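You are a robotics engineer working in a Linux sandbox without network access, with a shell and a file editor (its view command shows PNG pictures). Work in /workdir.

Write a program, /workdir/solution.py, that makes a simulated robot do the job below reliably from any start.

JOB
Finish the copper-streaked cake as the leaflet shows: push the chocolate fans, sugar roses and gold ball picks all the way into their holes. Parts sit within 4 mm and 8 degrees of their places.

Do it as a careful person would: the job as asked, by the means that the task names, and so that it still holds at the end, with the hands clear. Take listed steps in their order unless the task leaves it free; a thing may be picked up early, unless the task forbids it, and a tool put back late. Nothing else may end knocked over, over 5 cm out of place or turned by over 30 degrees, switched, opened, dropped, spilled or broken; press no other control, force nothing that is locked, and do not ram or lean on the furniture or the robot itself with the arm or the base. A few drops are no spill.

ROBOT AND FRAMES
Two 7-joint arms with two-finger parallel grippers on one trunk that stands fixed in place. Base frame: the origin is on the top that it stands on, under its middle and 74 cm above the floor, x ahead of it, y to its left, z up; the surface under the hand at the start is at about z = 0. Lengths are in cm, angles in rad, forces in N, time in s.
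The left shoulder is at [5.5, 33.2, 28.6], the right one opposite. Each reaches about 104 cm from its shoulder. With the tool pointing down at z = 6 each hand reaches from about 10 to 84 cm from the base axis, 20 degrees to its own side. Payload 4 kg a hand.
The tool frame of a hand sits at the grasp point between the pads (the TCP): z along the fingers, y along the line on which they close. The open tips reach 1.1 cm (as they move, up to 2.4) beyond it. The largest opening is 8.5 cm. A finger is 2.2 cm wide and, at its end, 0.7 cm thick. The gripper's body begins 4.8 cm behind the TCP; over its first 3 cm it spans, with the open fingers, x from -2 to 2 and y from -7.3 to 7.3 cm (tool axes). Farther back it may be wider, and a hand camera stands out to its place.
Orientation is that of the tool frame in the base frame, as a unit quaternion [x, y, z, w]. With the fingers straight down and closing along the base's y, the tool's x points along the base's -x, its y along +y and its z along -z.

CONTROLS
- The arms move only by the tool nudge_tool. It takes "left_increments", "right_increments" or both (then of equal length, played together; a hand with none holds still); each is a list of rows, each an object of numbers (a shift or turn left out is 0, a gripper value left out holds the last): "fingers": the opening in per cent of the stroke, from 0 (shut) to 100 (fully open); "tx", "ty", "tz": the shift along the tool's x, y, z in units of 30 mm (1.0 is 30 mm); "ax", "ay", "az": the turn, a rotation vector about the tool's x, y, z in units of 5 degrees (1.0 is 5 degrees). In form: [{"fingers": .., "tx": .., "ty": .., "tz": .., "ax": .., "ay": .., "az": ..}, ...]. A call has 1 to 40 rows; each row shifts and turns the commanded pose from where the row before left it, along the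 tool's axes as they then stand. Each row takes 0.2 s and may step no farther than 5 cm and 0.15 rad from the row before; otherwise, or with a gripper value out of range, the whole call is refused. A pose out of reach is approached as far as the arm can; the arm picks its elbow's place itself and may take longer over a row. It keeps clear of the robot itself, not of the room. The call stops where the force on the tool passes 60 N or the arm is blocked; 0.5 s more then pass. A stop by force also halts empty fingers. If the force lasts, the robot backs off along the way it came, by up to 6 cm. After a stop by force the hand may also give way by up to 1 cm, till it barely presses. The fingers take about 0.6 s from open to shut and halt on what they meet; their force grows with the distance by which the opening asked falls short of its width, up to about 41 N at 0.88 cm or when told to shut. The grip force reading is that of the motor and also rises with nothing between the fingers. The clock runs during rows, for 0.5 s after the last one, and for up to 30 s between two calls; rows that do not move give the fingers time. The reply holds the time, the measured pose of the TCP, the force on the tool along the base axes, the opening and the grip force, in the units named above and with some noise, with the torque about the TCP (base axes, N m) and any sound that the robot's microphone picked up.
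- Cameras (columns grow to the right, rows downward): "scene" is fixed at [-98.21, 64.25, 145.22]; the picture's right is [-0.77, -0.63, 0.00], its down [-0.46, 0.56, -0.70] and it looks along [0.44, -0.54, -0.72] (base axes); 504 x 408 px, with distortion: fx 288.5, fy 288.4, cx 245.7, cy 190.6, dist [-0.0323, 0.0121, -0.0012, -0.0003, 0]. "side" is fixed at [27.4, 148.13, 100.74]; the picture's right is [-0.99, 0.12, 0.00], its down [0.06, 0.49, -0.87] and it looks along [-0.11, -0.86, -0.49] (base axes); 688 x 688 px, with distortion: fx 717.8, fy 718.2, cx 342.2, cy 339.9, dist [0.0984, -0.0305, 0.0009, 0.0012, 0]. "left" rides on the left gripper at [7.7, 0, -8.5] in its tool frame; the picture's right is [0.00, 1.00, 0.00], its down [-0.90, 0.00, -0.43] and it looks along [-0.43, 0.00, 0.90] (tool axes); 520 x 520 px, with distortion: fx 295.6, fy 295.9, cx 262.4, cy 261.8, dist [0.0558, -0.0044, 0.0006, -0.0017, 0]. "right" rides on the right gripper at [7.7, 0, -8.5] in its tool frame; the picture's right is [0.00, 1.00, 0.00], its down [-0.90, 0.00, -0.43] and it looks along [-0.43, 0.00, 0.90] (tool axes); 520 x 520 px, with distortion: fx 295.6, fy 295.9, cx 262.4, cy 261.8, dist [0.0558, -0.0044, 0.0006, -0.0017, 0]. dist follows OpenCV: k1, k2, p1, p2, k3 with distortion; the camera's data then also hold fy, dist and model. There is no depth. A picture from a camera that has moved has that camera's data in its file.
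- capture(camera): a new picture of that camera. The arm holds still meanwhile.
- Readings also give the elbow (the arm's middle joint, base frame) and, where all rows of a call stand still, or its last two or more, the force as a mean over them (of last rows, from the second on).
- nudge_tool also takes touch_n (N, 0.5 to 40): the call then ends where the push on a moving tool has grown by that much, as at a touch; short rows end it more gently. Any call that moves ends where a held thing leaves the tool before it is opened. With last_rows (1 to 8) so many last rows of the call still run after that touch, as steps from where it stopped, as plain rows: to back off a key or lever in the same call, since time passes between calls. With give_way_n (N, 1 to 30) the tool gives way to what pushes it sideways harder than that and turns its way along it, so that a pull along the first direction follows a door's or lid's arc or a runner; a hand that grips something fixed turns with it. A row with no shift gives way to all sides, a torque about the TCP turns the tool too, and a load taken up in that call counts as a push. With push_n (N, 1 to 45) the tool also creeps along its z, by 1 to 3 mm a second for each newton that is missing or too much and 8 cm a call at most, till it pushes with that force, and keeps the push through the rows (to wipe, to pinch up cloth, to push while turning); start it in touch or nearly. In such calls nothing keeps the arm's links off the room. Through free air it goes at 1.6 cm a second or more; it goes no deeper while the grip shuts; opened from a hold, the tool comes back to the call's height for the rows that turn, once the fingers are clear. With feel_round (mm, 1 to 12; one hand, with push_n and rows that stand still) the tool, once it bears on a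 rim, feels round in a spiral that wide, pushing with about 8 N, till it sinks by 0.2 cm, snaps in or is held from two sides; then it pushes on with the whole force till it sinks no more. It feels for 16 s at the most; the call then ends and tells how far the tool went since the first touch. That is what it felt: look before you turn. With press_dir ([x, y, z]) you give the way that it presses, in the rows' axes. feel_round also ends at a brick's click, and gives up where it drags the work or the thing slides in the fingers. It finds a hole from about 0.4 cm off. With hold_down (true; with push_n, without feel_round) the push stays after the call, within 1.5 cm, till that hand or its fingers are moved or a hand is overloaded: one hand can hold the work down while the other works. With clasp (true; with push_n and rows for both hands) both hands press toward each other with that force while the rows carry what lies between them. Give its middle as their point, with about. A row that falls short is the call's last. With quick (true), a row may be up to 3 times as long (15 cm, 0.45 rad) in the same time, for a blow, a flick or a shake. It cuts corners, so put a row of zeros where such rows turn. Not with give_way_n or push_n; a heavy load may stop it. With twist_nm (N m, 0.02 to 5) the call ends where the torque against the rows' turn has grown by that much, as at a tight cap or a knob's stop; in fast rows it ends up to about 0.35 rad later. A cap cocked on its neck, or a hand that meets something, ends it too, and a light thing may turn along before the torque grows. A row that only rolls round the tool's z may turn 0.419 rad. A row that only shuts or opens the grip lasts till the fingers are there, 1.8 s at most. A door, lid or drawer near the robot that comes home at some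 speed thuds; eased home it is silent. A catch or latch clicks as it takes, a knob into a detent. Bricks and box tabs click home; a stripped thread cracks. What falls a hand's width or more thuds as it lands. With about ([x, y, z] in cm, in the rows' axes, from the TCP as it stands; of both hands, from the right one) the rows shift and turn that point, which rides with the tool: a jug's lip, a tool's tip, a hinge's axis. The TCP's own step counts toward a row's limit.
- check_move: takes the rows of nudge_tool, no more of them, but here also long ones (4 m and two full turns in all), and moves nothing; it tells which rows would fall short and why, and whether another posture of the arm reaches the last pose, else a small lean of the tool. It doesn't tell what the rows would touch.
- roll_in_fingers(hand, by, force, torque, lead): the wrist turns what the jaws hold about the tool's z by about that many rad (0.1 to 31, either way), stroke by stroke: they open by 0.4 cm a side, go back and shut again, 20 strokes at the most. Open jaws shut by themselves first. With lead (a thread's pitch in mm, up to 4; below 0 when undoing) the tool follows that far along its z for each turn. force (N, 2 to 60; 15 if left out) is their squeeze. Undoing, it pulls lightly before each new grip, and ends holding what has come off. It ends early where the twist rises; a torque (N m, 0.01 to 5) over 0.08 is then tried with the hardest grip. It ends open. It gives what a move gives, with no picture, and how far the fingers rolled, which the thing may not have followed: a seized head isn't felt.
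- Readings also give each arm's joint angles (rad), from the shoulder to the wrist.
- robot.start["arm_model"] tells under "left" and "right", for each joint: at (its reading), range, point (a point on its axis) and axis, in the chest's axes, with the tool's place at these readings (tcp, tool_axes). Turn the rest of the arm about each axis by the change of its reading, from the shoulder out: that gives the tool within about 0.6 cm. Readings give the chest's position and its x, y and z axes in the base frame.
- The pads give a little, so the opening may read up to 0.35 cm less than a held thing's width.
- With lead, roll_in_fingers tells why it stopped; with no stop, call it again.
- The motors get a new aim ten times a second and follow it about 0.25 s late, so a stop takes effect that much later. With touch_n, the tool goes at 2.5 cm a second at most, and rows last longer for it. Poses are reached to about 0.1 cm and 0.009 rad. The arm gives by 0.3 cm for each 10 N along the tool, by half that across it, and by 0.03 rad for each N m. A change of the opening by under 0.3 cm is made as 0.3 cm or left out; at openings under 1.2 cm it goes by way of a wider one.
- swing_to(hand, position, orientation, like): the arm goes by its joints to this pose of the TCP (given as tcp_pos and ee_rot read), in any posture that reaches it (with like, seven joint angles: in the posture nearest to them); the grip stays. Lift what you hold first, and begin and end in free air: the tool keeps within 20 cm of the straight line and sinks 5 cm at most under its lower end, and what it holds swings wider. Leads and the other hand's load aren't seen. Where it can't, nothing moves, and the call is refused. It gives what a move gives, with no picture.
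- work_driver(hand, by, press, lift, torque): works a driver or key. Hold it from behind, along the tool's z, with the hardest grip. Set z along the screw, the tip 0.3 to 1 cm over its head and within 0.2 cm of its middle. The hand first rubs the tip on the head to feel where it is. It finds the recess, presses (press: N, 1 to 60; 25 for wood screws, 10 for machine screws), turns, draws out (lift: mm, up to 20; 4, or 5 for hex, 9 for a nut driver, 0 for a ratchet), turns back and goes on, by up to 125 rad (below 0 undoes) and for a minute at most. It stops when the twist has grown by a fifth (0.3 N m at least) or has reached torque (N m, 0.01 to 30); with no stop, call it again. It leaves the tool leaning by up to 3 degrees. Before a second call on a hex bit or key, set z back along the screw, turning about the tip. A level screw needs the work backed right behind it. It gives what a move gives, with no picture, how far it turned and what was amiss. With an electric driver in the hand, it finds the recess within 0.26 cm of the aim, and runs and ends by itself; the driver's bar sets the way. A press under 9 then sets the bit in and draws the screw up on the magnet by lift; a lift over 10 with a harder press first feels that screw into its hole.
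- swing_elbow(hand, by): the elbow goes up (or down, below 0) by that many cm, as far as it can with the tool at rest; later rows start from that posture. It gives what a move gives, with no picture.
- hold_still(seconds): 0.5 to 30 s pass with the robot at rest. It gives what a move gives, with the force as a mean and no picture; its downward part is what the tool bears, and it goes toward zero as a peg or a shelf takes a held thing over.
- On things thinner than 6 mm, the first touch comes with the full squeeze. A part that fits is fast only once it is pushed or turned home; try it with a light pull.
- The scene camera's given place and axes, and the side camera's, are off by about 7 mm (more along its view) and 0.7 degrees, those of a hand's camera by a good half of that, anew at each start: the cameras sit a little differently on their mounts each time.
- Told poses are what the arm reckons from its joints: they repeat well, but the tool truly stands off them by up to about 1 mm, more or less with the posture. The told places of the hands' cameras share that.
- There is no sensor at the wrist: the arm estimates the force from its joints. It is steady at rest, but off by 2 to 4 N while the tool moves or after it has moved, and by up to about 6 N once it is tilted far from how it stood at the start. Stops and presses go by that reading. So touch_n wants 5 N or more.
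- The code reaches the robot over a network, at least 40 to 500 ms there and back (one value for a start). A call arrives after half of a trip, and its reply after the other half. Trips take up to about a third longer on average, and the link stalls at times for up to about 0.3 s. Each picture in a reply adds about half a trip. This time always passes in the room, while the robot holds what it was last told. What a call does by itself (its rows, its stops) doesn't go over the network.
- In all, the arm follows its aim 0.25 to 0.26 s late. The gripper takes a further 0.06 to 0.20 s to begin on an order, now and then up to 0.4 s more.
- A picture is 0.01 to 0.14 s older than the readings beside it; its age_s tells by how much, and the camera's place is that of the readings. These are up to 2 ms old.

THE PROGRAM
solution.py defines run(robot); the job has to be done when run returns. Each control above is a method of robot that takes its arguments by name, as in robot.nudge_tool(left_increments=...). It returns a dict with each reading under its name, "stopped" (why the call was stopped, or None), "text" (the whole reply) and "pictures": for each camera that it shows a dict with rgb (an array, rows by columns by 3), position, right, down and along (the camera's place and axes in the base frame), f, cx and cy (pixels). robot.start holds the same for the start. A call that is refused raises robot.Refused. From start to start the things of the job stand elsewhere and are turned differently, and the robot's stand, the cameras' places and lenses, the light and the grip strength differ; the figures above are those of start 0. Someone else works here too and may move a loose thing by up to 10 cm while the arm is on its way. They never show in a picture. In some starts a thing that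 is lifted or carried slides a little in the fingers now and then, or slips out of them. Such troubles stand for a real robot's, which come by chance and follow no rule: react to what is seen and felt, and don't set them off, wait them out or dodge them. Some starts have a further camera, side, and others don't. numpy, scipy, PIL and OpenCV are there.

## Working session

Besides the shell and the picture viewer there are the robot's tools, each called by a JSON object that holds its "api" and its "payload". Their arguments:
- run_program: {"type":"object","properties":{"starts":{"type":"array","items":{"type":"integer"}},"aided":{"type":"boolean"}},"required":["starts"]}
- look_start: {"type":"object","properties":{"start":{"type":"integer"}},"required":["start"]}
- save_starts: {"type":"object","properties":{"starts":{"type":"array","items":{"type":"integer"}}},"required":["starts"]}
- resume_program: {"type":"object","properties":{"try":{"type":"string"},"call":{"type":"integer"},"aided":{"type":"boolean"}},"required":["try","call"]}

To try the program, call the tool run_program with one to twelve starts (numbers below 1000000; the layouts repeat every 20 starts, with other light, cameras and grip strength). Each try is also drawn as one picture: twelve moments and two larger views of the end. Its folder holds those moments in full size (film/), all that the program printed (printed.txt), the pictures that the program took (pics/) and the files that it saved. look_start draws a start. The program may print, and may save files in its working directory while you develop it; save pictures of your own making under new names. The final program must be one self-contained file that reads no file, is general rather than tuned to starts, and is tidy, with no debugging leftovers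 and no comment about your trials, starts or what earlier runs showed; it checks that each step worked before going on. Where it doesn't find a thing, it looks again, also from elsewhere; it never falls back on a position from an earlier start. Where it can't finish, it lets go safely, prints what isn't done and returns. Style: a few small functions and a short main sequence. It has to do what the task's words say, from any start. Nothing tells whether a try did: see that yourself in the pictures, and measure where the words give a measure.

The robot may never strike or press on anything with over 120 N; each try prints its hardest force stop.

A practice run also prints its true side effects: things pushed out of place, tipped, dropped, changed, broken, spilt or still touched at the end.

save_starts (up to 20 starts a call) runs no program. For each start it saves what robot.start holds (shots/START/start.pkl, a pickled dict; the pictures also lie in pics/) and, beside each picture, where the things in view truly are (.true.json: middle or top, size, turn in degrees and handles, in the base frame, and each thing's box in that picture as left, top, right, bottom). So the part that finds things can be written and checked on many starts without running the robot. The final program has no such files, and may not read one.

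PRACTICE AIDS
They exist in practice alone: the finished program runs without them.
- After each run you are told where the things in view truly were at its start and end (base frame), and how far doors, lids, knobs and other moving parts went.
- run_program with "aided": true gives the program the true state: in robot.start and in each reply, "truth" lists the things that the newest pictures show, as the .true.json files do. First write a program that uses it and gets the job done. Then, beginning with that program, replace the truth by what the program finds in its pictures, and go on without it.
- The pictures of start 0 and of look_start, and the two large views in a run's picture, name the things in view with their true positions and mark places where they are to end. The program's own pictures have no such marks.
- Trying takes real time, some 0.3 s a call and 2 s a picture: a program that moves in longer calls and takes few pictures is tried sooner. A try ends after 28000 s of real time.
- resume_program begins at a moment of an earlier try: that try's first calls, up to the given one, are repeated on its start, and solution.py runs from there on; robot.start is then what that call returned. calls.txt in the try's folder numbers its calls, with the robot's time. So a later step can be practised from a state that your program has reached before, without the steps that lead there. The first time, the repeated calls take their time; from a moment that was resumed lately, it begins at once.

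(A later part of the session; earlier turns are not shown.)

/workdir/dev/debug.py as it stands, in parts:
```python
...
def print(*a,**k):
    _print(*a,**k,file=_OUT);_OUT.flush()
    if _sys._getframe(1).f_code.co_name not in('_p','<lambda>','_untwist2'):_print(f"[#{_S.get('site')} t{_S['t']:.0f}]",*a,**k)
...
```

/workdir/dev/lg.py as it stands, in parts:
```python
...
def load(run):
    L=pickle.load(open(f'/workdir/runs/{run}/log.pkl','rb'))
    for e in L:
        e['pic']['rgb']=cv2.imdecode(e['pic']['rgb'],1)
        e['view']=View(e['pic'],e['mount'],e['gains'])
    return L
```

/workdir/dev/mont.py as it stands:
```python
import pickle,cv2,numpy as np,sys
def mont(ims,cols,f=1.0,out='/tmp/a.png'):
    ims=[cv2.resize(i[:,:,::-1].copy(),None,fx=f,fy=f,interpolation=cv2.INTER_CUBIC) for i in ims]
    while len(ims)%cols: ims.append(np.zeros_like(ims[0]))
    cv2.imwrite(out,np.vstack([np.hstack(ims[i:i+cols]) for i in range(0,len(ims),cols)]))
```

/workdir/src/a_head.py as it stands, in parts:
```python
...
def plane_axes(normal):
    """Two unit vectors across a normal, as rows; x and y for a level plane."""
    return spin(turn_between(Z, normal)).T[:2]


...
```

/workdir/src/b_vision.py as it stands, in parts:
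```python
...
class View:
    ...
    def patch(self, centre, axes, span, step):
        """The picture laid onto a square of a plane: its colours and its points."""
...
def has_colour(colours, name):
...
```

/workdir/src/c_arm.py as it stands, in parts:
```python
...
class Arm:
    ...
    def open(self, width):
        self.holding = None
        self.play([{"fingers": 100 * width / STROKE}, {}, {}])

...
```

```bash
cd /workdir && cat src/c_arm.py src/d_job.py
```

```text
# ---------------------------------------------------------------- arms

class Arm:
    """Moves one hand through poses, each a position and a matrix of tool axes."""

    def __init__(self, robot, hand):
        self.robot, self.hand, self.reply = robot, hand, robot.start
        self.shoulder = np.add(robot.start["chest position"], robot.start["arm_model"][hand]["point"][1])
        self.mount, self.gains = np.zeros(6), 1.0
        self.holding = None

    @property
    def position(self):
        return np.array(self.reply[self.hand + "_tcp_pos"])

    @property
    def axes(self):
        return Rotation.from_quat(self.reply[self.hand + "_ee_rot"]).as_matrix()

    @property
    def force(self):
        return np.array(self.reply[self.hand + "_wrist_force"])

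    def view(self, picture):
        return View(picture, self.mount, self.gains)

    def look(self):
        return self.view(self.robot.capture(camera=self.hand)["pictures"][self.hand])

    def wrist(self, position, axes):
        """The wrist's place, from the shoulder."""
        return position - 31 * axes[:, 2] - self.shoulder

    def chart(self, position, axes):
        """Position, lean and yaw; the yaw is counted so as not to cross the last joint's stop."""
        lean = turn_between(-Z, axes[:, 2])
        stop = azimuth(self.wrist(position, axes))
        yaw = azimuth(-spin(-lean) @ axes[:, 0])
        return np.r_[position, lean, stop - (stop - yaw) % 360]

    def rows(self, poses, step):
        rows, position, axes = [], self.position, self.axes
        for pose in poses:
            start, end = self.chart(position, axes), self.chart(*pose)
            change = end - start
            turn = np.linalg.norm(change[3:6]) + abs(change[6])
            count = int(max(np.linalg.norm(change[:3]) / step, turn / 7.5)) + 1
            for point in np.linspace(start, end, count + 1)[1:]:
                next_axes = spin(point[3:6]) @ facing(point[6])
                shift = axes.T @ (point[:3] - position) / 3
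                twist = Rotation.from_matrix(axes.T @ next_axes).as_rotvec(degrees=True) / 5
                rows.append(dict(zip(("tx", "ty", "tz", "ax", "ay", "az"), map(float, [*shift, *twist]))))
                position, axes = point[:3], next_axes
        return rows

    def play(self, rows, **options):
        try:
            self.reply = self.robot.nudge_tool(**{self.hand + "_increments": rows}, **options)
        except self.robot.Refused as refusal:
            raise Trouble(f"a move was refused: {refusal}")
        if self.holding and self.reply[self.hand + "_width"] < self.holding.ask + 0.13:
            self.holding = None
            raise Slipped("the part is not in the fingers")

    def move(self, *poses, step=4.0):
        """Goes through the poses and makes sure of having reached the last."""
        rows = self.rows(poses, step)
        for first in range(0, len(rows), 40):
            self.play(rows[first:first + 40])
            if self.reply["stopped"]:
                reason = self.reply["stopped"]
                self.play([{}] * 4)
                raise Trouble(reason)
        position, axes = poses[-1]
        if distance(self.position, position) > 1.0 or np.abs(self.axes - axes).max() > 0.08:
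            raise Trouble("a pose is out of reach")

    def travel(self, position, axes):
        """Straight up, across over everything, and straight down to the pose."""
        height = max(TRAVEL_HEIGHT, position[2])
        self.move((np.r_[self.position[:2], height], self.axes),
                  (np.r_[position[:2], height], axes), (position, axes))

    def untwist(self):
        """The shoulder winds up as the hand goes to and fro. This unwinds it, with the hand still."""
        self.travel(np.r_[self.shoulder[:2] + UPRIGHT_REACH, TRAVEL_HEIGHT], facing(-180))
        heading = np.radians(azimuth(UPRIGHT_REACH))
        try:
            self.reply = self.robot.swing_elbow(hand=self.hand, by=40)
            angles = self.reply[self.hand + "_joint angles"]
            self.reply = self.robot.swing_to(
                hand=self.hand, position=self.reply[self.hand + "_tcp_pos"],
                orientation=self.reply[self.hand + "_ee_rot"],
                like=[-float(heading), 0.0, 0.0, angles[3], 0.0, angles[5], angles[6]])
        except self.robot.Refused as refusal:
            print(f"The arm's posture stays as it is: {refusal}")

    def open(self, width):
        self.holding = None
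        self.play([{"fingers": 100 * width / STROKE}, {}, {}])

    def grasp(self, kind):
        self.open(kind.ask)
        self.holding = kind
        self.play([{}])



# ---------------------------------------------------------------- the cake

class Cake:
    """Where the middle of the cake's top is, how the cake is turned, and what it carries."""

    def __init__(self, centre):
        self.centre, self.yaw, self.filled = centre, 0.0, []

    def mouth(self, site):
        return self.centre + spin(self.yaw * Z) @ site.hole

    def normal(self, site):
        return Z if site in TOP_SITES else unit((self.mouth(site) - self.centre) * [1, 1, 0])

    def head(self, site):
        return self.mouth(site) + (site.kind.length - HOLE_DEPTH) * self.normal(site)

    def match(self, view, within):
        """The open holes of the top that a view shows, as (site, point)."""
        pairs = []
        for hole in find_holes(view, self.centre, Z, 9.0):
            site = min(TOP_SITES, key=lambda site: distance(self.mouth(site), hole))
            if distance(self.mouth(site), hole) < within and site not in self.filled:
                pairs.append((site, hole))
        return pairs

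    def follow(self, pairs):
        """The turntable runs freely, so the yaw is taken anew from the holes in sight."""
        def arm(point):
            return complex(*(point - self.centre)[:2])

        turns = [arm(hole) * arm(self.mouth(site)).conjugate() for site, hole in pairs]
        self.yaw += np.angle(sum(turns), deg=True)


def find_yaw(view, cake):
    """The yaw at which the leaflet's holes and the parts set so far fit the marks on the icing."""
    icing = has_colour(view.picture["rgb"] * np.float32(view.gains), "cake")
    marks = cv2.GaussianBlur(np.float32(~icing), (0, 0), 4)
    offsets = np.array([cake.head(site) if site in cake.filled else cake.mouth(site)
                        for site in TOP_SITES]) - cake.centre
    fits = []
    for turn in range(360):
        pixels = view.project(cake.centre + offsets @ spin(turn * Z).T)
        fits.append(np.sqrt(ndimage.map_coordinates(marks, pixels.T[::-1], order=1)).sum())
    return wrap(cake.yaw + np.argmax(ndimage.gaussian_filter1d(fits, 3, mode="wrap")))


def locate_cake(left, cake):
    """Looks straight down on the cake for its middle and its yaw."""
    for _ in range(4):
        left.travel(*viewpoint(cake.centre, facing(-180, -10), 24))
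        view = left.look()
        area, middle = find_disc(view, cake.centre, 22)
        if area < 100:
            raise Trouble("the cake is not in sight")
        shift = distance(middle, cake.centre)
        if shift > 0.5:
            cake.centre = middle
        if shift < 1.5:
            break
    cake.yaw = find_yaw(view, cake)
    cake.follow(cake.match(view, 1.0))


def calibrate(left, cake):
    """Solves for the camera's mount and the cake's pose, from the fingertips and the holes.

    It begins with the shut fingers at the station, and then views the holes from all round.
    """
    own, corner = left.look(), left.position + left.axes @ FINGER_CORNER
    corner_pixel = own.project(find_stem(own, corner, FINGER_THICKNESS)[0])
    sightings = []

    def misfit(guess):
        left.mount, cake.centre, cake.yaw = guess[:6], guess[6:9], guess[9]
        gaps = [left.view(picture).project(np.array([cake.mouth(site) for site in sites])) - pixels
                for picture, sites, pixels in sightings]
        gaps.append([8 * (left.view(own.picture).project(corner) - corner_pixel)])
        return np.r_[np.concatenate(gaps).ravel(), 0.4 * left.mount]

    left.travel(*viewpoint(cake.centre, facing(-180), 20))
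    for lean in [(-180, 0, 0), (-90, 0, 0), (-90, 25, 0), (-180, 0, 25), (-180, 30, 0),
                 (-180, 0, -25), (-270, 25, 0), (-270, 0, 0)]:
        left.move(viewpoint(cake.centre, facing(*lean), 20))
        view = left.look()
        pairs = cake.match(view, 1.7)
        if len(pairs) >= 4:
            sites, holes = zip(*pairs)
            sightings.append((view.picture, sites, view.project(np.array(holes))))
            best = least_squares(misfit, np.r_[left.mount, cake.centre, cake.yaw], loss="soft_l1").x
            error = np.abs(misfit(best)).mean()
    if len(sightings) < 5 or error > 1.0:
        raise Trouble("the cake's holes do not match the leaflet")


def turn_cake(left, cake, yaw):
    """Presses the shut fingertips on the turntable's rim and leads it round to that yaw."""
    def on_rim(angle, lift):
        axes = facing(angle - 180, 20)
        corner = cake.centre + spin(angle * Z) @ [RIM_RADIUS, 0, lift - RIM_DROP]
        return corner - axes @ [FINGER_HALF_WIDTH, 0, FINGERTIP], axes

    for _ in range(6):
        locate_cake(left, cake)
        stroke = np.clip(wrap(yaw - cake.yaw), -85, 85)
        if abs(stroke) < 8:
            return
        angles = RIM_AZIMUTH + stroke * np.linspace(-0.5, 0.5, int(abs(stroke) / 5) + 2)
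        left.open(0)
        left.travel(*on_rim(angles[0], 1.2))
        left.play(left.rows([on_rim(angles[0], -0.5)], 0.2), touch_n=7)
        left.play(left.rows([on_rim(angle, 0) for angle in angles[1:]], 4.0), push_n=10)
        left.move(on_rim(angles[-1], 3))
    raise Trouble("the turntable does not follow")


# ---------------------------------------------------------------- taking a part

# point: where it is to be gripped; heading: of a fan's top edge.
Part = namedtuple("Part", "kind point heading")


def scan(left, reach):
    """Pictures of the table along a line in front of the left arm."""
    pictures = []
    for y in (60, 30, 0):
        left.travel(np.array([reach, y, TRAVEL_HEIGHT]), facing(-180))
        pictures.append(left.look().picture)
    return pictures


def find_parts(view, kind, centre, normal, span):
    """Parts of a kind about a point and at its height, as (score, Part), the clearest first."""
    if kind is FAN:
        return [(0.6, Part(kind, point - FAN_CORNER * Z, heading))
                for point, heading in find_fans(view, centre + FAN_CORNER * Z, span)]
    return [(score, Part(kind, view.at_height(point, centre[2]), None))
            for score, point in find_heads(view, kind, centre, normal, span)]


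def take_stock(left, cake, pictures):
    """The parts that stand in the racks."""
    seen, stock = [], []
    for view in map(left.view, pictures):
        for kind in (FAN, LARGE, SMALL, PINK, WHITE):
            height = cake.centre[2] - CAKE_HEIGHT + RACK_FLOOR + kind.length
            seen += find_parts(view, kind, np.r_[view.origin[:2] - [3, 0], height], Z, 20)
    for score, part in sorted(seen, key=lambda item: -item[0]):
        off_cake = distance(part.point[:2], cake.centre[:2]) > RIM_RADIUS + 2
        if score > 0.4 and off_cake and all(distance(part.point, o.point) > 2.5 for o in stock):
            stock.append(part)
    return stock


def choose_part(left, cake, kind, stock):
    """The next part of a kind. If none is known, the table is searched from several lines."""
    for reach in (20, 28, 36):
        if all(part.kind is not kind for part in stock):
            stock[:] = take_stock(left, cake, scan(left, reach))
    parts = [part for part in stock if part.kind is kind]
    if not parts:
        raise Lacking(f"no {kind.name} stands ready")
    return max(parts, key=lambda part: distance(part.point, left.shoulder))


def grip_point(kind):
    return (FINGERTIP - kind.inset) * Z


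def grasp_axes(left, cake, site, part):
    """Upright and turned as for setting, but leaning for the cake's side or close to the shoulder."""
    if site in SIDE_SITES or np.linalg.norm(left.wrist(part.point + Z, facing(0))) < 25.5:
        return facing(azimuth(left.shoulder - part.point), 15)
    yaw = site.yaw + cake.yaw
    if part.kind is FAN:
        yaw = part.heading + 180 * round((yaw - part.heading) / 180)
    return facing(yaw)


def pick(left, cake, site, part):
    """Takes a part out of its rack. Returns how it should lie in the fingers."""
    kind = part.kind

    def over(lift):
        axes = grasp_axes(left, cake, site, part)
        return part.point + lift * Z - axes @ grip_point(kind), axes

    left.open(kind.width + 1.4)
    left.travel(*over(4.5))
    for _ in range(3):
        view = left.look()
        found = find_parts(view, kind, part.point, unit(view.origin - part.point), 2.0)
        if not found:
            raise Missing(f"the {kind.name} is not where it was")
        expected, part = part.point, found[0][1]
        if distance(expected, part.point) < 0.6:
            break
        left.move(over(4.5))
    left.move(over(1.5))
    left.move(over(0), step=1.0)
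    left.grasp(kind)
    way = -left.axes[2]
    left.move(over(3.0), step=0.5)
    return Hold(grip_point(kind) + kind.length * way, way, None, None)


def lay_down(left):
    """Lets go of a held part just over the board."""
    position, axes = show(grip_point(left.holding) + left.holding.length * Z, Z, -180)
    left.travel(position - (STATION[2] - RACK_FLOOR - 0.5) * Z, axes)
    left.open(STROKE / 2)


# ---------------------------------------------------------------- measuring a held part

# tip, way: the stem's end and direction in the tool frame; view, strip: how the left camera
# saw the part while they were measured.
Hold = namedtuple("Hold", "tip way view strip")


def show(point, way, yaw):
    """The pose that has a point of the tool frame at the station, with that way upright."""
    axes = facing(yaw) @ spin(turn_between(way, Z))
    return STATION - axes @ point, axes


def set_up_station(left, right):
    """Points the right camera at the station and sets it true on the left fingertips."""
    position, axes = viewpoint(STATION, facing(-90, -70), 15, off_axis=15)
    right.travel(position + 12 * Z, axes)
    right.move((position, axes))
    left.open(0)
    left.travel(*show(FINGERTIP * Z, Z, -180))
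    view = right.look()
    end, _ = find_stem(view, STATION, FINGER_HALF_WIDTH)
    near_side = np.sign(left.axes[:, 1] @ (view.origin - STATION))
    edge = left.position + left.axes @ [0, near_side * FINGER_THICKNESS, FINGERTIP]
    origin, sight = view.ray(end)
    right.mount[:3] += view.axes.T @ (edge - origin - sight * (sight @ (edge - origin)))


def sight_stem(left, right, half_width):
    """In the left tool's frame: the ray to the stem's end, and the normal of the stem's plane."""
    view = right.look()
    points = np.array([view.origin, *find_stem(view, STATION, half_width)])
    eye, end, upper = (points - left.position) @ left.axes
    return eye, end - eye, unit(np.cross(end - eye, upper - eye))


def strip_of(view, left, tip, way):
    """The strip of the left camera's picture that the held part fills, as two corners."""
    kind = left.holding
    head = tip - kind.length * way
    top, middle = view.project(left.position + np.array([tip, head]) @ left.axes.T)
    radius = max(kind.width / 2, kind.crown) * view.picture["f"] / distance(head, LENS)
    half = 4 if kind is FAN else 0.7 * radius
    corners = [middle[0] - half, top[1] - 4], [middle[0] + half + 1, middle[1] + radius + 4]
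    return np.round(corners).astype(int)


def measure(left, right, guess):
    """Shows the held part to the right camera from two sides, to find how its stem lies."""
    along_x, along_y = left.holding.stem
    left.travel(*show(guess.tip, guess.way, -90))
    first_eye, _, first_normal = sight_stem(left, right, along_y)
    left.move(show(guess.tip, guess.way, -180))
    view = left.look()
    eye, sight, normal = sight_stem(left, right, along_x)
    tip = eye + sight * (first_normal @ (first_eye - eye)) / (first_normal @ sight)
    way = unit(np.cross(first_normal, normal))
    way *= np.sign(way @ guess.way)
    return Hold(tip, way, view, strip_of(view, left, tip, way))


def check_hold(hold, view, pixels):
    if slide(hold.view, view, hold.strip) > pixels:
        raise Trouble("the part has slid in the fingers")


# ---------------------------------------------------------------- setting a part

def setting_axes(cake, site, way):
    """The hand's axes that put a stem, lying that way in the tool frame, along the site's hole."""
    normal = cake.normal(site)
    if site in TOP_SITES:
        axes = facing(site.yaw + cake.yaw)
    else:  # rolled, to keep the last joint off its stop
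        axes = spin(35 * normal) @ facing(azimuth(normal), -75)
    return spin(turn_between(axes @ way, -normal)) @ axes


def side_waypoints(cake, site, pose):
    """From an upright hand over the table down to one beside a pose at the cake's side."""
    normal = cake.normal(site)
    above = np.r_[(cake.mouth(site) + 11 * normal)[:2], TRAVEL_HEIGHT]
    beside = pose[0] + 3 * normal + 5 * np.cross(Z, normal) + 2 * Z
    return (above, facing(-180)), (beside, pose[1])


def sight_hole(view, cake, site, within):
    mouth = cake.mouth(site)
    holes = find_holes(view, mouth, cake.normal(site), within)
    hole = min(holes, key=lambda hole: distance(hole, mouth), default=None)
    if hole is None or distance(hole, mouth) > within:
        raise Missing("the hole is not in sight")
    return hole


def approach(left, cake, site, hold):
    """Brings the stem before its hole. Returns the hole's mouth as seen from there, and the view."""
    def hover():
        axes = setting_axes(cake, site, hold.way)
        aside = (site.kind.stem[0] + 0.2) * X  # so that the stem does not hide the hole
        return cake.mouth(site) + 2.6 * cake.normal(site) - axes @ (hold.tip + aside), axes

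    if site in TOP_SITES:
        left.travel(*hover())
        view = left.look()
        cake.follow(cake.match(view, 1.2))
        return sight_hole(view, cake, site, 0.5), view
    above, beside = side_waypoints(cake, site, hover())
    left.untwist()
    left.travel(*above)
    left.move(beside)
    view = left.look()
    mouth = sight_hole(view, cake, site, 1.8)
    first_ray = view.ray(mouth)
    cake.follow([(site, mouth)])
    left.move(hover())
    view = left.look()
    mouth = nearest_point([first_ray, view.ray(sight_hole(view, cake, site, 0.6))])
    cake.follow([(site, mouth)])
    return mouth, view


def withdraw(left, cake, site):
    """Backs off along the hole's axis, and from the cake's side on up to an upright hand."""
    normal = cake.normal(site)
    height = (left.position + FINGERTIP * left.axes[:, 2] - cake.mouth(site)) @ normal
    pose = left.position + max(5.5 - height, 0) * normal, left.axes
    left.move(pose, step=1.0)
    if site in SIDE_SITES:
        left.move(*side_waypoints(cake, site, pose)[::-1])


def insert(left, cake, site, hold):
    """Leads the stem into its hole by small steps, watching the part and the force, and lets go."""
    mouth, view = approach(left, cake, site, hold)
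    normal, axes = cake.normal(site), setting_axes(cake, site, hold.way)
    fingertips = np.array([[side * FINGER_HALF_WIDTH, 0, FINGERTIP] for side in (-1, 1)])
    deepest = min(HOLE_DEPTH, ((hold.tip - fingertips) @ hold.way).min()) - 0.05

    def advance(*depths, limit=np.inf):
        for depth in depths:
            left.move((mouth - min(depth, deepest) * normal - axes @ hold.tip, axes), step=0.35)
            if left.force @ normal > limit:
                raise Trouble("the stem meets resistance")

    check_hold(hold, view, 0.8)
    advance(-1.2, -0.4)
    check_hold(hold, left.look(), 0.8)
    free = left.force @ normal
    advance(0.1, 0.4, 0.7, limit=free + 3.5)
    check_hold(hold, left.look(), 2.5)
    advance(1.0, 1.3, 1.7, 2.1, limit=free + 5)
    advance(deepest)
    check_hold(hold, left.look(), 6.0)
    left.open(site.kind.width + 0.45)
    left.move((left.position + 4 * normal, axes), step=1.0)


def misplacement(view, cake, site):
    """How far the part at a site is seen off its place, across the line of sight."""
    origin, sight = view.ray(cake.head(site))
    found = find_parts(view, site.kind, cake.head(site), -sight, 1.5)
    return np.linalg.norm(np.cross(found[0][1].point - origin, sight)) if found else np.inf


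def push_home(left, cake, site):
    """Pushes a part that stands proud in with the shut fingertips."""
    normal, axes = cake.normal(site), setting_axes(cake, site, Z)
    touch = cake.head(site) + (site.kind.crown + FINGERTIP) * normal
    left.move((touch + 2.5 * normal, axes))
    left.open(0)
    left.move((touch + 0.05 * normal, axes), step=0.3)
    left.move((touch + 3 * normal, axes), step=1.0)
    left.open(site.kind.width + 0.45)


def sits_home(left, cake, site):
    """Looks at the part just set, from farther off if need be, and pushes it on if it is proud."""
    for _ in range(3):
        off = misplacement(left.look(), cake, site)
        if off < (0.45 if site in TOP_SITES else 0.2):
            return True
        if off < 1.5:
            push_home(left, cake, site)
        else:
            left.move((left.position + 1.5 * cake.normal(site), left.axes))
    return False


def set_part(left, right, cake, site, hold):
    """Measures the held part and sets it, beginning anew whenever it has moved in the fingers."""
    for _ in range(8):
        try:
            hold = measure(left, right, hold)
            try:
                insert(left, cake, site, hold)
                cake.filled.append(site)
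                return sits_home(left, cake, site)
            finally:
                withdraw(left, cake, site)
        except Trouble as trouble:
            if not left.holding:
                raise
            print(f"{site.kind.name}: {trouble}; trying again")
            if isinstance(trouble, Missing):
                locate_cake(left, cake)
    lay_down(left)
    return False


def fill(left, right, cake, site, stock):
    """Fetches a part for a site and sets it. Returns whether it was seen sitting home."""
    for _ in range(6):
        try:
            part = choose_part(left, cake, site.kind, stock)
            hold = pick(left, cake, site, part)
            stock[:] = [other for other in stock if other is not part]
            return set_part(left, right, cake, site, hold)
        except Trouble as trouble:
            print(f"{site.kind.name}: {trouble}")
            if left.holding:
                lay_down(left)
            if site in cake.filled or isinstance(trouble, Lacking):
                break
            if isinstance(trouble, Missing):
                stock.clear()
    return False


# ---------------------------------------------------------------- the main sequence

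def prepare(left, right):
    """Finds the cake and the parts, and sets both cameras true."""
    right.travel(STATION * [1, 1, 0] + [-2, -11, TRAVEL_HEIGHT], facing(-90))
    for reach in (20, 32, 44):
        pictures = scan(left, reach)
        left.gains = white_balance(pictures)
        discs = [find_disc(view, np.r_[view.origin[:2], CAKE_HEIGHT], 30)
                 for view in map(left.view, pictures)]
        cake = Cake(max(discs, key=lambda disc: disc[0])[1])
        try:
            locate_cake(left, cake)
            set_up_station(left, right)
            calibrate(left, cake)
            return cake, take_stock(left, cake, pictures)
        except Trouble as trouble:
            print(trouble)
    raise Trouble("the work could not be sighted")


def clear(arm):
    """Lets go of anything held and lifts the hand clear."""
    try:
        if arm.holding:
            lay_down(arm)
        arm.move((np.r_[arm.position[:2], TRAVEL_HEIGHT], arm.axes))
    except Trouble as trouble:
        print(f"The {arm.hand} hand is not clear: {trouble}")


def run(robot):
    left, right = Arm(robot, "left"), Arm(robot, "right")
    done = []
    try:
        cake, stock = prepare(left, right)
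        first_yaw = cake.yaw
        done += [site for site in TOP_SITES if fill(left, right, cake, site, stock)]
        turn_cake(left, cake, SIDE_AZIMUTH - azimuth(np.sum([s.hole for s in SIDE_SITES], axis=0)))
        done += [site for site in SIDE_SITES if fill(left, right, cake, site, stock)]
        turn_cake(left, cake, first_yaw)
    except Trouble as trouble:
        print(f"Stopped early: {trouble}")
    clear(left)
    clear(right)
    for number, site in enumerate(LEAFLET, 1):
        if site not in done:
            print(f"Not done: part {number} of the leaflet, a {site.kind.name}")
```

```bash
cd /workdir && cat dev/debug.py dev/lg.py dev/build.sh dev/align.py
```

```text
# ---- development logging (not part of the final program)
import pickle as _pk, sys as _sys, time as _time, traceback as _tb
np.set_printoptions(precision=2,suppress=True,linewidth=170)
_LOG=[];_S={'truth':None,'t':0};_MOV=[]
_look=Arm.look
def _look2(self):
    r=self.robot.capture(camera=self.hand);v=self.view(r['pictures'][self.hand]);L=_S['left']
    _LOG.append(dict(fn=_sys._getframe(1).f_code.co_name,hand=self.hand,pic=v.picture,mount=np.array(self.mount),gains=self.gains,t=_S['t'],p=L.position,R=L.axes,site=_S.get('site'),truth=_S['truth'],cake=(_S['cake'].centre.copy(),_S['cake'].yaw) if 'cake' in _S else None));return v
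Arm.look=_look2
_play=Arm.play
def _play2(self,rows,**k):
    if self.hand=='left':_S['left']=self
    try:_play(self,rows,**k)
    finally:
        _S['t']=self.reply['time'];_S['truth']=self.reply.get('truth');fn=_sys._getframe(2).f_code.co_name
        _MOV.append(dict(t=_S['t'],fn=fn,hand=self.hand,site=_S.get('site'),p=self.position,R=self.axes,F=self.force,w=self.reply[self.hand+'_width'],g=self.reply[self.hand+'_grasp_force'],truth=_S['truth'],stopped=self.reply['stopped'],q=np.array(self.reply[self.hand+'_joint angles'])))
        if fn=='advance':_p('%.1f'%(self.force@_S['cake'].normal(LEAFLET[_S['site']])))
        e=[l for l in self.reply['text'].split('\n') if not l.startswith(('left_','right_','left joints','right joints','time','chest','head pan','truth'))]
        if e and not k and 'out of reach' not in str(e): print('  !!',_S['t'],fn,str(e)[:160])
Arm.play=_play2
_untwist=Arm.untwist
def _untwist2(self):
    q=np.array(self.reply[self.hand+'_joint angles']);t=self.reply['time'];_untwist(self);_p('UNTWIST',q,'->',np.array(self.reply[self.hand+'_joint angles']),round(self.reply['time']-t,1),self.reply['stopped'])
Arm.untwist=_untwist2
def _near(p):
    T=[t for t in _S['truth'] or [] if 'size' in t and 'cake' not in t['name'] and 'turnt' not in t['name']]
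    return min(T,key=lambda t:np.linalg.norm(np.array(t['centre'])-p)) if T else None
def _wrap(name,after=None,before=None):
    f=globals()[name]
    def g(*a,**k):
        if before: before(*a)
        r=f(*a,**k)
        if after: after(r,*a)
        return r
    globals()[name]=g
_OUT=open('trace.txt','w')
_print=print
def print(*a,**k):
    _print(*a,**k,file=_OUT);_OUT.flush()
    if _sys._getframe(1).f_code.co_name not in('_p','<lambda>','_untwist2'):_print(f"[#{_S.get('site')} t{_S['t']:.0f}]",*a,**k)
def _p(*a): print(*a,end=' ')
_wrap('calibrate',lambda r,l,c:print('cal',l.mount,c.centre,round(c.yaw,2),l.gains))
_wrap('set_up_station',lambda r,l,ri:print('station',ri.mount[:3]))
_wrap('take_stock',lambda r,*a:print('stock',[(p.kind.name[:2],*p.point[:2].round(1).tolist()) for p in r]))
_wrap('locate_cake',lambda r,l,c:print('cake',c.centre,round(c.yaw,1)),lambda l,c:_S.update(cake=c))
def _fill(l,r,c,site,st): _S['site']=LEAFLET.index(site);_p(f"#{_S['site']} t{_S['t']:.0f}")
_wrap('fill',lambda *a:print(),_fill)
_wrap('pick',lambda r,*a:_S.update(h0=r))
def _insp(h,l,r,g):
    h0=_S['h0'];_p('| tip',h.tip-h0.tip,'tilt',turn_between(h0.way,h.way)[:2].round(1),'N',l.reply['left_grasp_force'])
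    _LOG[-1]['hold']=(h.tip,h.way,h.strip)
_wrap('measure',_insp)
_wrap('approach',lambda r,l,c,s,h:_p('hole',r[0]-c.mouth(s),'yaw %.1f'%c.yaw))
_wrap('slide',lambda r,*a:_p('<%.1f>'%r))
def _mis(r,v,c,s):
    t=_near(c.mouth(s));_p('off %.2f'%r,*((t['centre'],t['tilt']) if t else ()))
_wrap('misplacement',_mis)
_wrap('push_home',lambda *a:_p('PUSH'))
_run=run
def run(robot):
    try:_run(robot)
    except Exception:_tb.print_exc(file=_sys.stdout)
    finally:
        for e in _LOG: e['pic']=dict(e['pic'],rgb=cv2.imencode('.png',e['pic']['rgb'])[1])
        _pk.dump(_LOG,open('log.pkl','wb'));_pk.dump(_MOV,open('mov.pkl','wb'));_OUT.close()
import pickle,cv2,numpy as np,sys
sys.path.insert(0,'/workdir/dev')
from mont import mont
for f in ('a_head','b_vision','c_arm','d_job'): exec(open(f'/workdir/src/{f}.py').read())
np.set_printoptions(precision=2,suppress=True,linewidth=170)
def load(run):
    L=pickle.load(open(f'/workdir/runs/{run}/log.pkl','rb'))
    for e in L:
        e['pic']['rgb']=cv2.imdecode(e['pic']['rgb'],1)
        e['view']=View(e['pic'],e['mount'],e['gains'])
    return L
cd /workdir; cat src/a_head.py src/b_vision.py src/c_arm.py src/d_job.py > solution.py
[ "$1" = final ] || cat dev/debug.py >> solution.py
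python -c "import ast;ast.parse(open('solution.py').read())"; wc -l solution.py
exec(open('/workdir/dev/lg.py').read())
C=np.array([29.22,29.97,16.54])
def align(run,verbose=True):
    M=pickle.load(open(f'/workdir/runs/{run}/mov.pkl','rb'));out=[]
    for i,m in enumerate(M):
        if m['fn']=='advance' and M[i-1]['fn']=='advance' and M[i-2]['fn']!='advance' and m['site']<10:
            site=LEAFLET[m['site']];E=[]
            for mm in M[i-1:i+1]:
                T=mm['truth'];yaw=[t for t in T if 'platter' in t['name']][0]['now']
                hole=C+spin(yaw*Z)@site.hole
                P=[t for t in T if 'size' in t and 'cake' not in t['name'] and 'turnt' not in t['name']]
                t=min(P,key=lambda t:np.linalg.norm(np.array(t['centre'])-mm['p']))
                E.append((np.array(t['centre'])-hole)*[1,1,0]@mm['R'])
            out.append(np.mean(E,0)[:2])
            if verbose:print(m['site'],site.kind.name[:5],E[0][:2],E[1][:2],'depth',round(16.54-t['foot_top_z'][0],2),'tilt',t['tilt'],'yaw',yaw)
    out=np.array(out);print(run,'mean',out.mean(0),'sd',out.std(0),'max',np.linalg.norm(out,axis=1).max().round(2))
if __name__=='__main__':
    for r in sys.argv[2:]: align(r,sys.argv[1]=='v')
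```

```bash
cd /workdir/runs; for s in 14 16 17; do echo "=== $s"; cat 016_start$s/trace.txt | cut -c1-900; done
```

```text
=== 14
cake [28.98 29.99 16.5 ] 0.1
station [ 0.23 -0.02 -0.  ]
the right camera does not make out the stem
cake [29.15 29.96 16.5 ] 0.2
station [0.19 0.05 0.01]
the right camera does not make out the stem
cake [29.12 29.92 16.5 ] 0.2
station [0.19 0.07 0.01]
the right camera does not make out the stem
Stopped early: the work could not be sighted
Not done: part 1 of the leaflet, a chocolate fan
Not done: part 2 of the leaflet, a chocolate fan
Not done: part 3 of the leaflet, a large ball pick
Not done: part 4 of the leaflet, a large ball pick
Not done: part 5 of the leaflet, a white rose
Not done: part 6 of the leaflet, a pink rose
Not done: part 7 of the leaflet, a pink rose
Not done: part 8 of the leaflet, a small ball pick
Not done: part 9 of the leaflet, a small ball pick
Not done: part 10 of the leaflet, a small ball pick
Not done: part 11 of the leaflet, a small ball pick
Not done: part 12 of the leaflet, a small ball pick
=== 16
the cake is not in sight
cake [29.08 30.46 16.5 ] -0.2
station [0.26 0.03 0.01]
cal [ 0.09  0.19 -0.62 -0.4   0.14 -0.39] [29.2  30.05 16.51] 0.23 [0.99 1.   1.02]
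stock [('la', 23.9, 58.2), ('la', 23.8, 65.2), ('sm', 23.7, 50.9), ('pi', 18.5, 2.6), ('sm', 18.1, 54.9), ('sm', 18.2, 66.6), ('pi', 18.6, -4.4), ('sm', 18.2, 60.7), ('ch', 24.8, -1.9), ('ch', 24.6, 7.2)]
#0 t68 | tip [ 0.01 -0.03  0.69] tilt [ 0.5 -0. ] N 32.8 hole [ 0.01 -0.06 -0.  ] yaw 0.3 <0.1> 0.9 0.6 <0.1> 1.4 0.4 0.8 <0.1> 0.7 -0.1 0.8 0.4 0.9 <0.0> off 0.08 [35.0, 33.4, 17.8] 0 
#1 t113 | tip [ 0.05  0.01 -0.05] tilt [ 0.2 -0.1] N 33.0 hole [-0.07 -0.05 -0.  ] yaw 1.1 <0.1> 0.9 1.1 <0.1> 0.3 0.1 0.5 <0.2> 0.4 0.3 1.2 2.2 2.6 <0.2> off 0.21 [35.0, 26.8, 17.8] 2 
#2 t154 | tip [-0.    0.23 -0.02] tilt [-3.1  0.2] N 10.4 hole [ 0.08 -0.07  0.  ] yaw 1.8 <0.1> 0.3 1.3 <0.0> 0.3 0.4 -0.2 <0.1> 0.3 0.3 1.2 1.8 1.1 <0.0> off 0.10 [30.3, 36.9, 16.8] 2 
#3 t196 | tip [-0.06  0.27 -0.04] tilt [-3.2 -1.7] N 10.7 hole [-0.02 -0.05 -0.  ] yaw 1.5 <6.5> large ball pick: the part has slid in the fingers; trying again
| tip [-0.03  0.24 -0.45] tilt [-3.1 -1.4] N 10.0 hole [-0.01 -0.05  0.  ] yaw 1.5 <6.9> large ball pick: the part has slid in the fingers; trying again
| tip [-0.1   0.22 -1.07] tilt [-2.4 -1.3] N 9.5 hole [-0.01 -0.07  0.  ] yaw 1.5 <20.0> large ball pick: the part has slid in the fingers; trying again
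large ball pick: the right camera does not make out the stem; trying again
large ball pick: the right camera does not make out the stem; trying again
large ball pick: the right camera does not make out the stem; trying again
large ball pick: the right camera does not make out the stem; trying again
large ball pick: the right camera does not make out the stem; trying again

#4 t295 stock [('sm', 23.8, 51.0), ('sm', 18.4, 49.1), ('sm', 18.3, 66.7), ('sm', 18.3, 60.8), ('sm', 18.3, 55.0), ('pi', 18.7, 2.6), ('pi', 18.7, -4.3), ('wh', 18.4, 9.4)]
| tip [-0.28  0.04 -0.07] tilt [0.1 0.7] N 19.5 hole [ 0.04 -0.02  0.  ] yaw 1.5 <0.1> 1.1 0.9 <0.0> 0.3 -0.1 0.4 <0.1> 1.1 -0.5 0.4 0.3 1.2 <0.2> off 0.21 [30.1, 32.3, 16.4] 0 
#5 t344 | tip [-0.38  0.06  0.03] tilt [-0.6  0.8] N 18.0 hole [ 0.05 -0.01  0.  ] yaw 2.1 <0.1> 1.1 0.5 <0.1> 1.1 1.4 0.7 <0.1> 1.1 1.7 1.8 0.2 0.2 <0.2> off 0.33 [25.3, 35.8, 16.4] 2 
#6 t382 | tip [-0.47  0.05 -0.04] tilt [ 0.2 -2.8] N 19.7 hole [-0.01 -0.02 -0.  ] yaw 1.3 <0.1> -0.2 0.2 <0.1> -0.2 0.4 -0.2 <0.1> 0.6 0.8 1.0 1.4 0.6 <0.1> off 0.31 [29.9, 23.1, 16.4] 2 
#7 t419 | tip [-0.1   0.11 -0.04] tilt [-1.5 -0.1] N 12.0 hole [ 0.02  0.01 -0.  ] yaw 1.3 <0.1> 0.7 1.2 <0.0> 0.4 -0.4 0.1 <0.3> -0.2 0.7 -0.3 0.3 0.5 <2.8> off 0.04 [25.4, 30.8, 16.2] 2 
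#8 t459 | tip [ 0.02  0.13 -0.1 ] tilt [-1.5 -0.2] N 10.1 hole [0.01 0.   0.  ] yaw 1.2 <0.1> 0.6 0.5 <0.1> 1.0 0.6 0.6 <0.2> 0.6 1.1 0.2 0.4 1.8 <0.5> off 0.03 [25.3, 24.6, 16.2] 2 
#9 t499 | tip [ 0.13  0.04 -0.27] tilt [0.3 1. ] N 9.7 hole [ 0.02  0.   -0.  ] yaw 1.0 <0.2> 1.0 0.1 <0.2> 0.2 0.3 0.5 <0.2> 0.4 0.7 0.6 0.7 0.9 <0.3> off 0.12 [21.8, 32.6, 16.2] 1 
cake [27.78 30.12 16.51] 0.0
cake [27.78 30.12 16.51] -65.7
cake [27.78 30.12 16.51] -82.4
#10 t570 | tip [-0.17  0.16 -0.13] tilt [-2.4 -1.1] N 11.5 UNTWIST [ 1.33  1.04  1.26  1.4  -1.01  1.65 -0.07] -> [-0.33 -0.02  0.78  1.91  0.01  1.24  1.1 ] 13.5 None small ball pick: the hole is not in sight; trying again
cake [27.78 30.12 16.51] -82.4
| tip [-0.35  0.12 -0.57] tilt [-1.2 -3.9] N 11.0 UNTWIST [ 0.36  0.93 -0.87  1.32  0.49  1.33 -1.2 ] -> [-1.2   0.01 -0.1   1.89  0.    1.24  1.09] 8.0 None small ball pick: the hole is not in sight; trying again
cake [28.36 30.16 16.51] -89.8
| tip [-0.43  0.11 -0.89] tilt [-1.7 -4.8] N 11.2 UNTWIST [-1.81 -1.04 -1.89  1.4  -0.98  1.58 -0.07] -> [-1.51  0.02 -0.43  1.87  0.01  1.24  1.08] 8.4 None hole [-0.02 -0.05 -0.11] yaw -90.9 <0.3> -0.4 -0.6 <0.1> 0.2 -0.2 -0.3 <0.3> -0.2 0.0 -0.2 -0.2 -0.6 <0.8> off 0.52 [32.5, 39.9, 9.6] 92 PUSH off 0.32 [32.3, 39.6, 9.6] 92 PUSH off 0.28 [32.3, 39.5, 9.6] 92 PUSH small ball pick: a pose is out of reach

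#11 t715 small ball pick: a pose is out of reach
| tip [-0.21  0.11 -0.27] tilt [-1.4 -2.6] N 10.0 UNTWIST [-1.86 -1.09 -1.82  1.34 -1.06  1.72 -0.04] -> [-1.46  0.03 -0.36  1.87  0.01  1.24  1.09] 8.3 None hole [ 0.04 -0.09 -0.15] yaw -89.9 <1.7> small ball pick: the part has slid in the fingers; trying again
| tip [-0.27  0.14 -0.5 ] tilt [-1.5 -4.3] N 10.4 UNTWIST [-1.81 -1.11 -1.77  1.37 -1.06  1.7  -0.04] -> [-1.46  0.03 -0.37  1.87  0.02  1.25  1.08] 8.5 None hole [ 0.1  -0.21 -0.2 ] yaw -89.7 <1.8> small ball pick: the part has slid in the fingers; trying again
| tip [-0.29  0.11 -0.65] tilt [-1.8 -4.4] N 10.2 UNTWIST [-1.78 -1.12 -1.74  1.39 -1.08  1.68 -0.03] -> [-1.13  0.02 -0.03  1.88 -0.    1.24  1.1 ] 8.3 None hole [ 0.07 -0.15 -0.18] yaw -89.8 <3.4> small ball pick: the part has slid in the fingers; trying again
small ball pick: the right camera does not make out the stem; trying again
small ball pick: the right camera does not make out the stem; trying again
small ball pick: the right camera does not make out the stem; trying again
small ball pick: the right camera does not make out the stem; trying again
small ball pick: the right camera does not make out the stem; trying again

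cake [28.36 30.16 16.51] -88.4
cake [29.01 29.36 16.51] -0.2
Not done: part 4 of the leaflet, a large ball pick
Not done: part 11 of the leaflet, a small ball pick
Not done: part 12 of the leaflet, a small ball pick
=== 17
cake [29.76 30.17 16.5 ] -0.2
station [0.05 0.06 0.01]
cal [ 0.17  0.49  0.3   0.14 -0.14  0.32] [29.29 29.95 16.48] -0.5 [1.04 1.   1.03]
stock [('la', 24.2, 65.2), ('la', 24.2, 58.1), ('pi', 18.9, 2.6), ('pi', 18.9, -4.3), ('sm', 23.9, 50.9), ('sm', 18.5, 49.1), ('sm', 18.7, 66.6), ('sm', 18.6, 60.7), ('sm', 18.5, 54.9), ('ch', 24.1, -2.1), ('ch', 24.2, 7.0), ('wh', 18.8, 9.2)]
#0 t54 | tip [ 0.07 -0.02  0.05] tilt [0.1 0. ] N 30.2 hole [-0.01  0.02  0.  ] yaw -0.5 <14.3> chocolate fan: the part has slid in the fingers; trying again
| tip [ 0.09 -0.02  0.43] tilt [ 0.1 -0.1] N 30.9 hole [ 0.02  0.05 -0.  ] yaw -0.6 <0.1> 0.4 -0.3 <0.0> 0.2 0.3 0.4 <0.0> 1.2 1.5 2.1 2.2 1.9 <0.1> off 0.21 [35.1, 33.3, 17.8] 1 
#1 t111 | tip [ 0.05 -0.09  0.88] tilt [ 0.7 -0. ] N 31.3 hole [ 0.11  0.01 -0.  ] yaw -0.8 <0.1> 0.7 0.1 <0.2> -0.2 -0.1 1.0 <0.3> 1.1 1.8 1.3 1.8 1.4 <0.1> off 0.25 [35.1, 26.7, 17.8] 1 
#2 t152 | tip [ 0.01  0.25 -0.09] tilt [-3.8 -0.8] N 8.0 hole [-0.03  0.02 -0.  ] yaw -0.2 <0.1> 1.1 1.3 <3.9> large ball pick: the part has slid in the fingers; trying again
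| tip [-0.01  0.28 -0.38] tilt [-4.1 -0.4] N 8.2 hole [-0.06  0.06  0.  ] yaw -0.3 <0.3> 0.5 0.8 <0.5> 0.8 1.0 0.5 <0.6> 0.9 0.1 0.8 0.7 1.0 <0.5> off 0.07 [30.5, 36.8, 16.8] 2 
#3 t210 | tip [-0.25  0.1  -0.35] tilt [-1.9 -1.9] N 7.1 hole [0.07 0.   0.  ] yaw -0.2 <0.0> 1.5 0.9 <0.0> 0.9 0.8 0.3 <0.5> 0.2 0.1 0.6 0.5 0.1 <0.1> off 0.14 [30.5, 27.7, 16.8] 2 
#4 t249 | tip [-0.28 -0.04 -0.03] tilt [0.8 1. ] N 16.8 hole [-0.02  0.01  0.  ] yaw 0.6 <0.0> 0.8 1.2 <0.2> 1.8 1.2 1.3 <0.2> 0.6 0.4 -0.2 -0.4 0.0 <0.2> off 0.26 [30.2, 32.3, 16.4] 0 
#5 t287 | tip [-0.44  0.09 -0.13] tilt [-1.  -1.5] N 16.3 hole [-0.    0.01  0.  ] yaw -0.2 <0.1> 0.1 0.1 <0.3> 0.6 1.1 1.8 <0.0> 1.2 1.9 2.0 2.5 2.5 <0.1> off 0.28 [25.4, 35.8, 16.4] 0 
#6 t326 | tip [-0.46 -0.21 -0.08] tilt [ 2.7 -1.8] N 12.3 hole [ 0.05 -0.01  0.  ] yaw -0.4 <0.2> -0.2 0.3 <0.0> 0.1 0.1 0.6 <0.0> 1.0 1.3 -0.4 -0.4 0.2 <0.1> off 0.36 [29.9, 23.1, 16.4] 1 
#7 t363 | tip [-0.11  0.01 -0.06] tilt [ 0.3 -2.7] N 9.5 hole [ 0.03 -0.02  0.  ] yaw 0.4 <0.1> 1.6 0.9 <0.1> 0.4 0.3 0.5 <0.4> 0.9 0.4 0.4 0.2 0.2 <0.3> off 0.12 [25.4, 30.7, 16.2] 2 
#8 t405 | tip [-0.1   0.09 -0.36] tilt [-1.1  0.1] N 7.7 hole [ 0.05 -0.01 -0.  ] yaw 1.2 <0.1> 0.0 1.3 <0.3> 2.1 1.7 2.3 <0.2> 2.3 1.9 1.5 1.0 2.7 <0.5> off 0.04 [25.4, 24.5, 16.2] 1 
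#9 t445 | tip [ 0.2   0.05 -0.47] tilt [-0.2  2.9] N 9.3 hole [ 0.02 -0.01  0.  ] yaw 1.2 <4.1> small ball pick: the part has slid in the fingers; trying again
| tip [ 0.17  0.02 -0.86] tilt [-0.9  1.1] N 8.8 hole [ 0.02 -0.01 -0.  ] yaw 1.1 <1.4> small ball pick: the part has slid in the fingers; trying again
| tip [ 0.13  0.01 -1.09] tilt [0.1 0.6] N 9.0 hole [ 0.02 -0.01 -0.  ] yaw 1.3 <0.2> 1.8 1.9 <0.1> 1.5 1.3 1.4 <0.4> 1.2 0.9 1.5 2.1 1.7 <0.3> off 0.02 [21.8, 32.4, 16.2] 0 
cake [29.29 29.95 16.48] 1.3
cake [29.29 29.95 16.48] -77.7
#10 t529 | tip [-0.05  0.12 -0.56] tilt [-1.5 -1.5] N 8.7 UNTWIST [-2.12 -0.8  -2.57  1.36 -0.55  1.35 -0.36] -> [-1.52  0.03 -0.43  1.87  0.02  1.24  1.08] 11.5 None hole [-0.01 -0.08  0.03] yaw -77.1 <5.8> small ball pick: the part has slid in the fingers; trying again
| tip [-0.21  0.08 -0.82] tilt [-1.  -6.3] N 9.0 UNTWIST [ 0.44  0.85 -0.64  1.36  0.31  1.24 -1.07] -> [-0.88  0.02  0.23  1.89 -0.    1.24  1.1 ] 7.7 None hole [-0.01 -0.08  0.04] yaw -77.0 <3.2> small ball pick: the part has slid in the fingers; trying again
small ball pick: the right camera does not make out the stem; trying again
small ball pick: the right camera does not make out the stem; trying again
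small ball pick: the right camera does not make out the stem; trying again
small ball pick: the right camera does not make out the stem; trying again
small ball pick: the right camera does not make out the stem; trying again
small ball pick: the right camera does not make out the stem; trying again

#11 t667 | tip [-0.13  0.05 -0.2 ] tilt [-1.1 -2.9] N 8.3 UNTWIST [ 0.27  1.   -1.05  1.34  0.61  1.35 -1.29] -> [-1.36  0.04 -0.27  1.87  0.01  1.24  1.09] 12.9 None hole [ 0.01 -0.01  0.09] yaw -77.2 <20.0> small ball pick: the part has slid in the fingers; trying again
| tip [-0.1   0.06 -0.26] tilt [-0.5 -3.3] N 7.9 UNTWIST [-1.8  -1.11 -1.77  1.37 -1.06  1.69 -0.04] -> [-1.1   0.02 -0.01  1.88  0.01  1.24  1.08] 8.5 None hole [-0.02  0.02  0.09] yaw -77.1 <5.2> small ball pick: the part has slid in the fingers; trying again
| tip [-0.44 -0.07 -0.82] tilt [ 1.7 -8.2] N 7.4 UNTWIST [-1.81 -1.06 -1.85  1.4  -1.01  1.62 -0.06] -> [-1.22  0.02 -0.14  1.88  0.01  1.24  1.09] 8.7 None hole [ 0.08 -0.11  0.03] yaw -77.0 <4.0> small ball pick: the part has slid in the fingers; trying again
small ball pick: the right camera does not make out the stem; trying again
small ball pick: the right camera does not make out the stem; trying again
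small ball pick: the right camera does not make out the stem; trying again
small ball pick: the right camera does not make out the stem; trying again
small ball pick: the right camera does not make out the stem; trying again

cake [29.29 29.95 16.48] -78.0
cake [29.29 29.95 16.48] 1.0
Not done: part 11 of the leaflet, a small ball pick
Not done: part 12 of the leaflet, a small ball pick
```

```bash
cd /workdir; cat > /tmp/t.py <<'E'
exec(open('/workdir/dev/lg.py').read())
L=load('016_start16')
ims=[]
for e in L:
    if e['fn']=='locate_cake':
        v=e['view'];print(e['t'],e['cake'],e['p'])
        c,p=v.patch(np.array([29.2,30,16.5]),plane_axes(Z),16,0.08)
        m=has_colour(c,'cake')
        ims.append(np.clip(c,0,255).astype(np.uint8));ims.append(np.dstack([m*255]*3).astype(np.uint8))
mont(ims[:8],4,1)
E
python /tmp/t.py; cat dev/mont.py
```

```text
20.6 (array([27.16, 29.95, 16.5 ]), 0.0) [21.51 30.   30.9 ]
21.9 (array([29.32, 30.18, 16.5 ]), 0.0) [23.64 30.1  30.88]
23.4 (array([25.28, 30.25, 16.5 ]), 0.0) [19.65 30.26 30.81]
34.7 (array([29.59, 30.2 , 16.5 ]), 0.0) [23.91 30.2  30.66]
539.7 (array([29.2 , 30.05, 16.51]), np.float64(1.0432758130424593)) [23.55 30.09 30.81]
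556.5 (array([27.78, 30.12, 16.51]), np.float64(0.04327581304244177)) [22.09 30.12 31.08]
570.1 (array([27.78, 30.12, 16.51]), np.float64(-65.71332481199941)) [22.22 30.26 30.88]
620.2 (array([27.78, 30.12, 16.51]), np.float64(-82.41195657315514)) [22.16 30.09 30.74]
651.8 (array([27.78, 30.12, 16.51]), np.float64(-82.36770550422793)) [22.07 30.06 30.79]
876.3 (array([28.36, 30.16, 16.51]), np.float64(-89.81949927397787)) [22.83 30.27 30.74]
893.8 (array([28.36, 30.16, 16.51]), np.float64(-88.39922861518339)) [22.79 30.24 30.87]
import pickle,cv2,numpy as np,sys
def mont(ims,cols,f=1.0,out='/tmp/a.png'):
    ims=[cv2.resize(i[:,:,::-1].copy(),None,fx=f,fy=f,interpolation=cv2.INTER_CUBIC) for i in ims]
    while len(ims)%cols: ims.append(np.zeros_like(ims[0]))
    cv2.imwrite(out,np.vstack([np.hstack(ims[i:i+cols]) for i in range(0,len(ims),cols)]))
```

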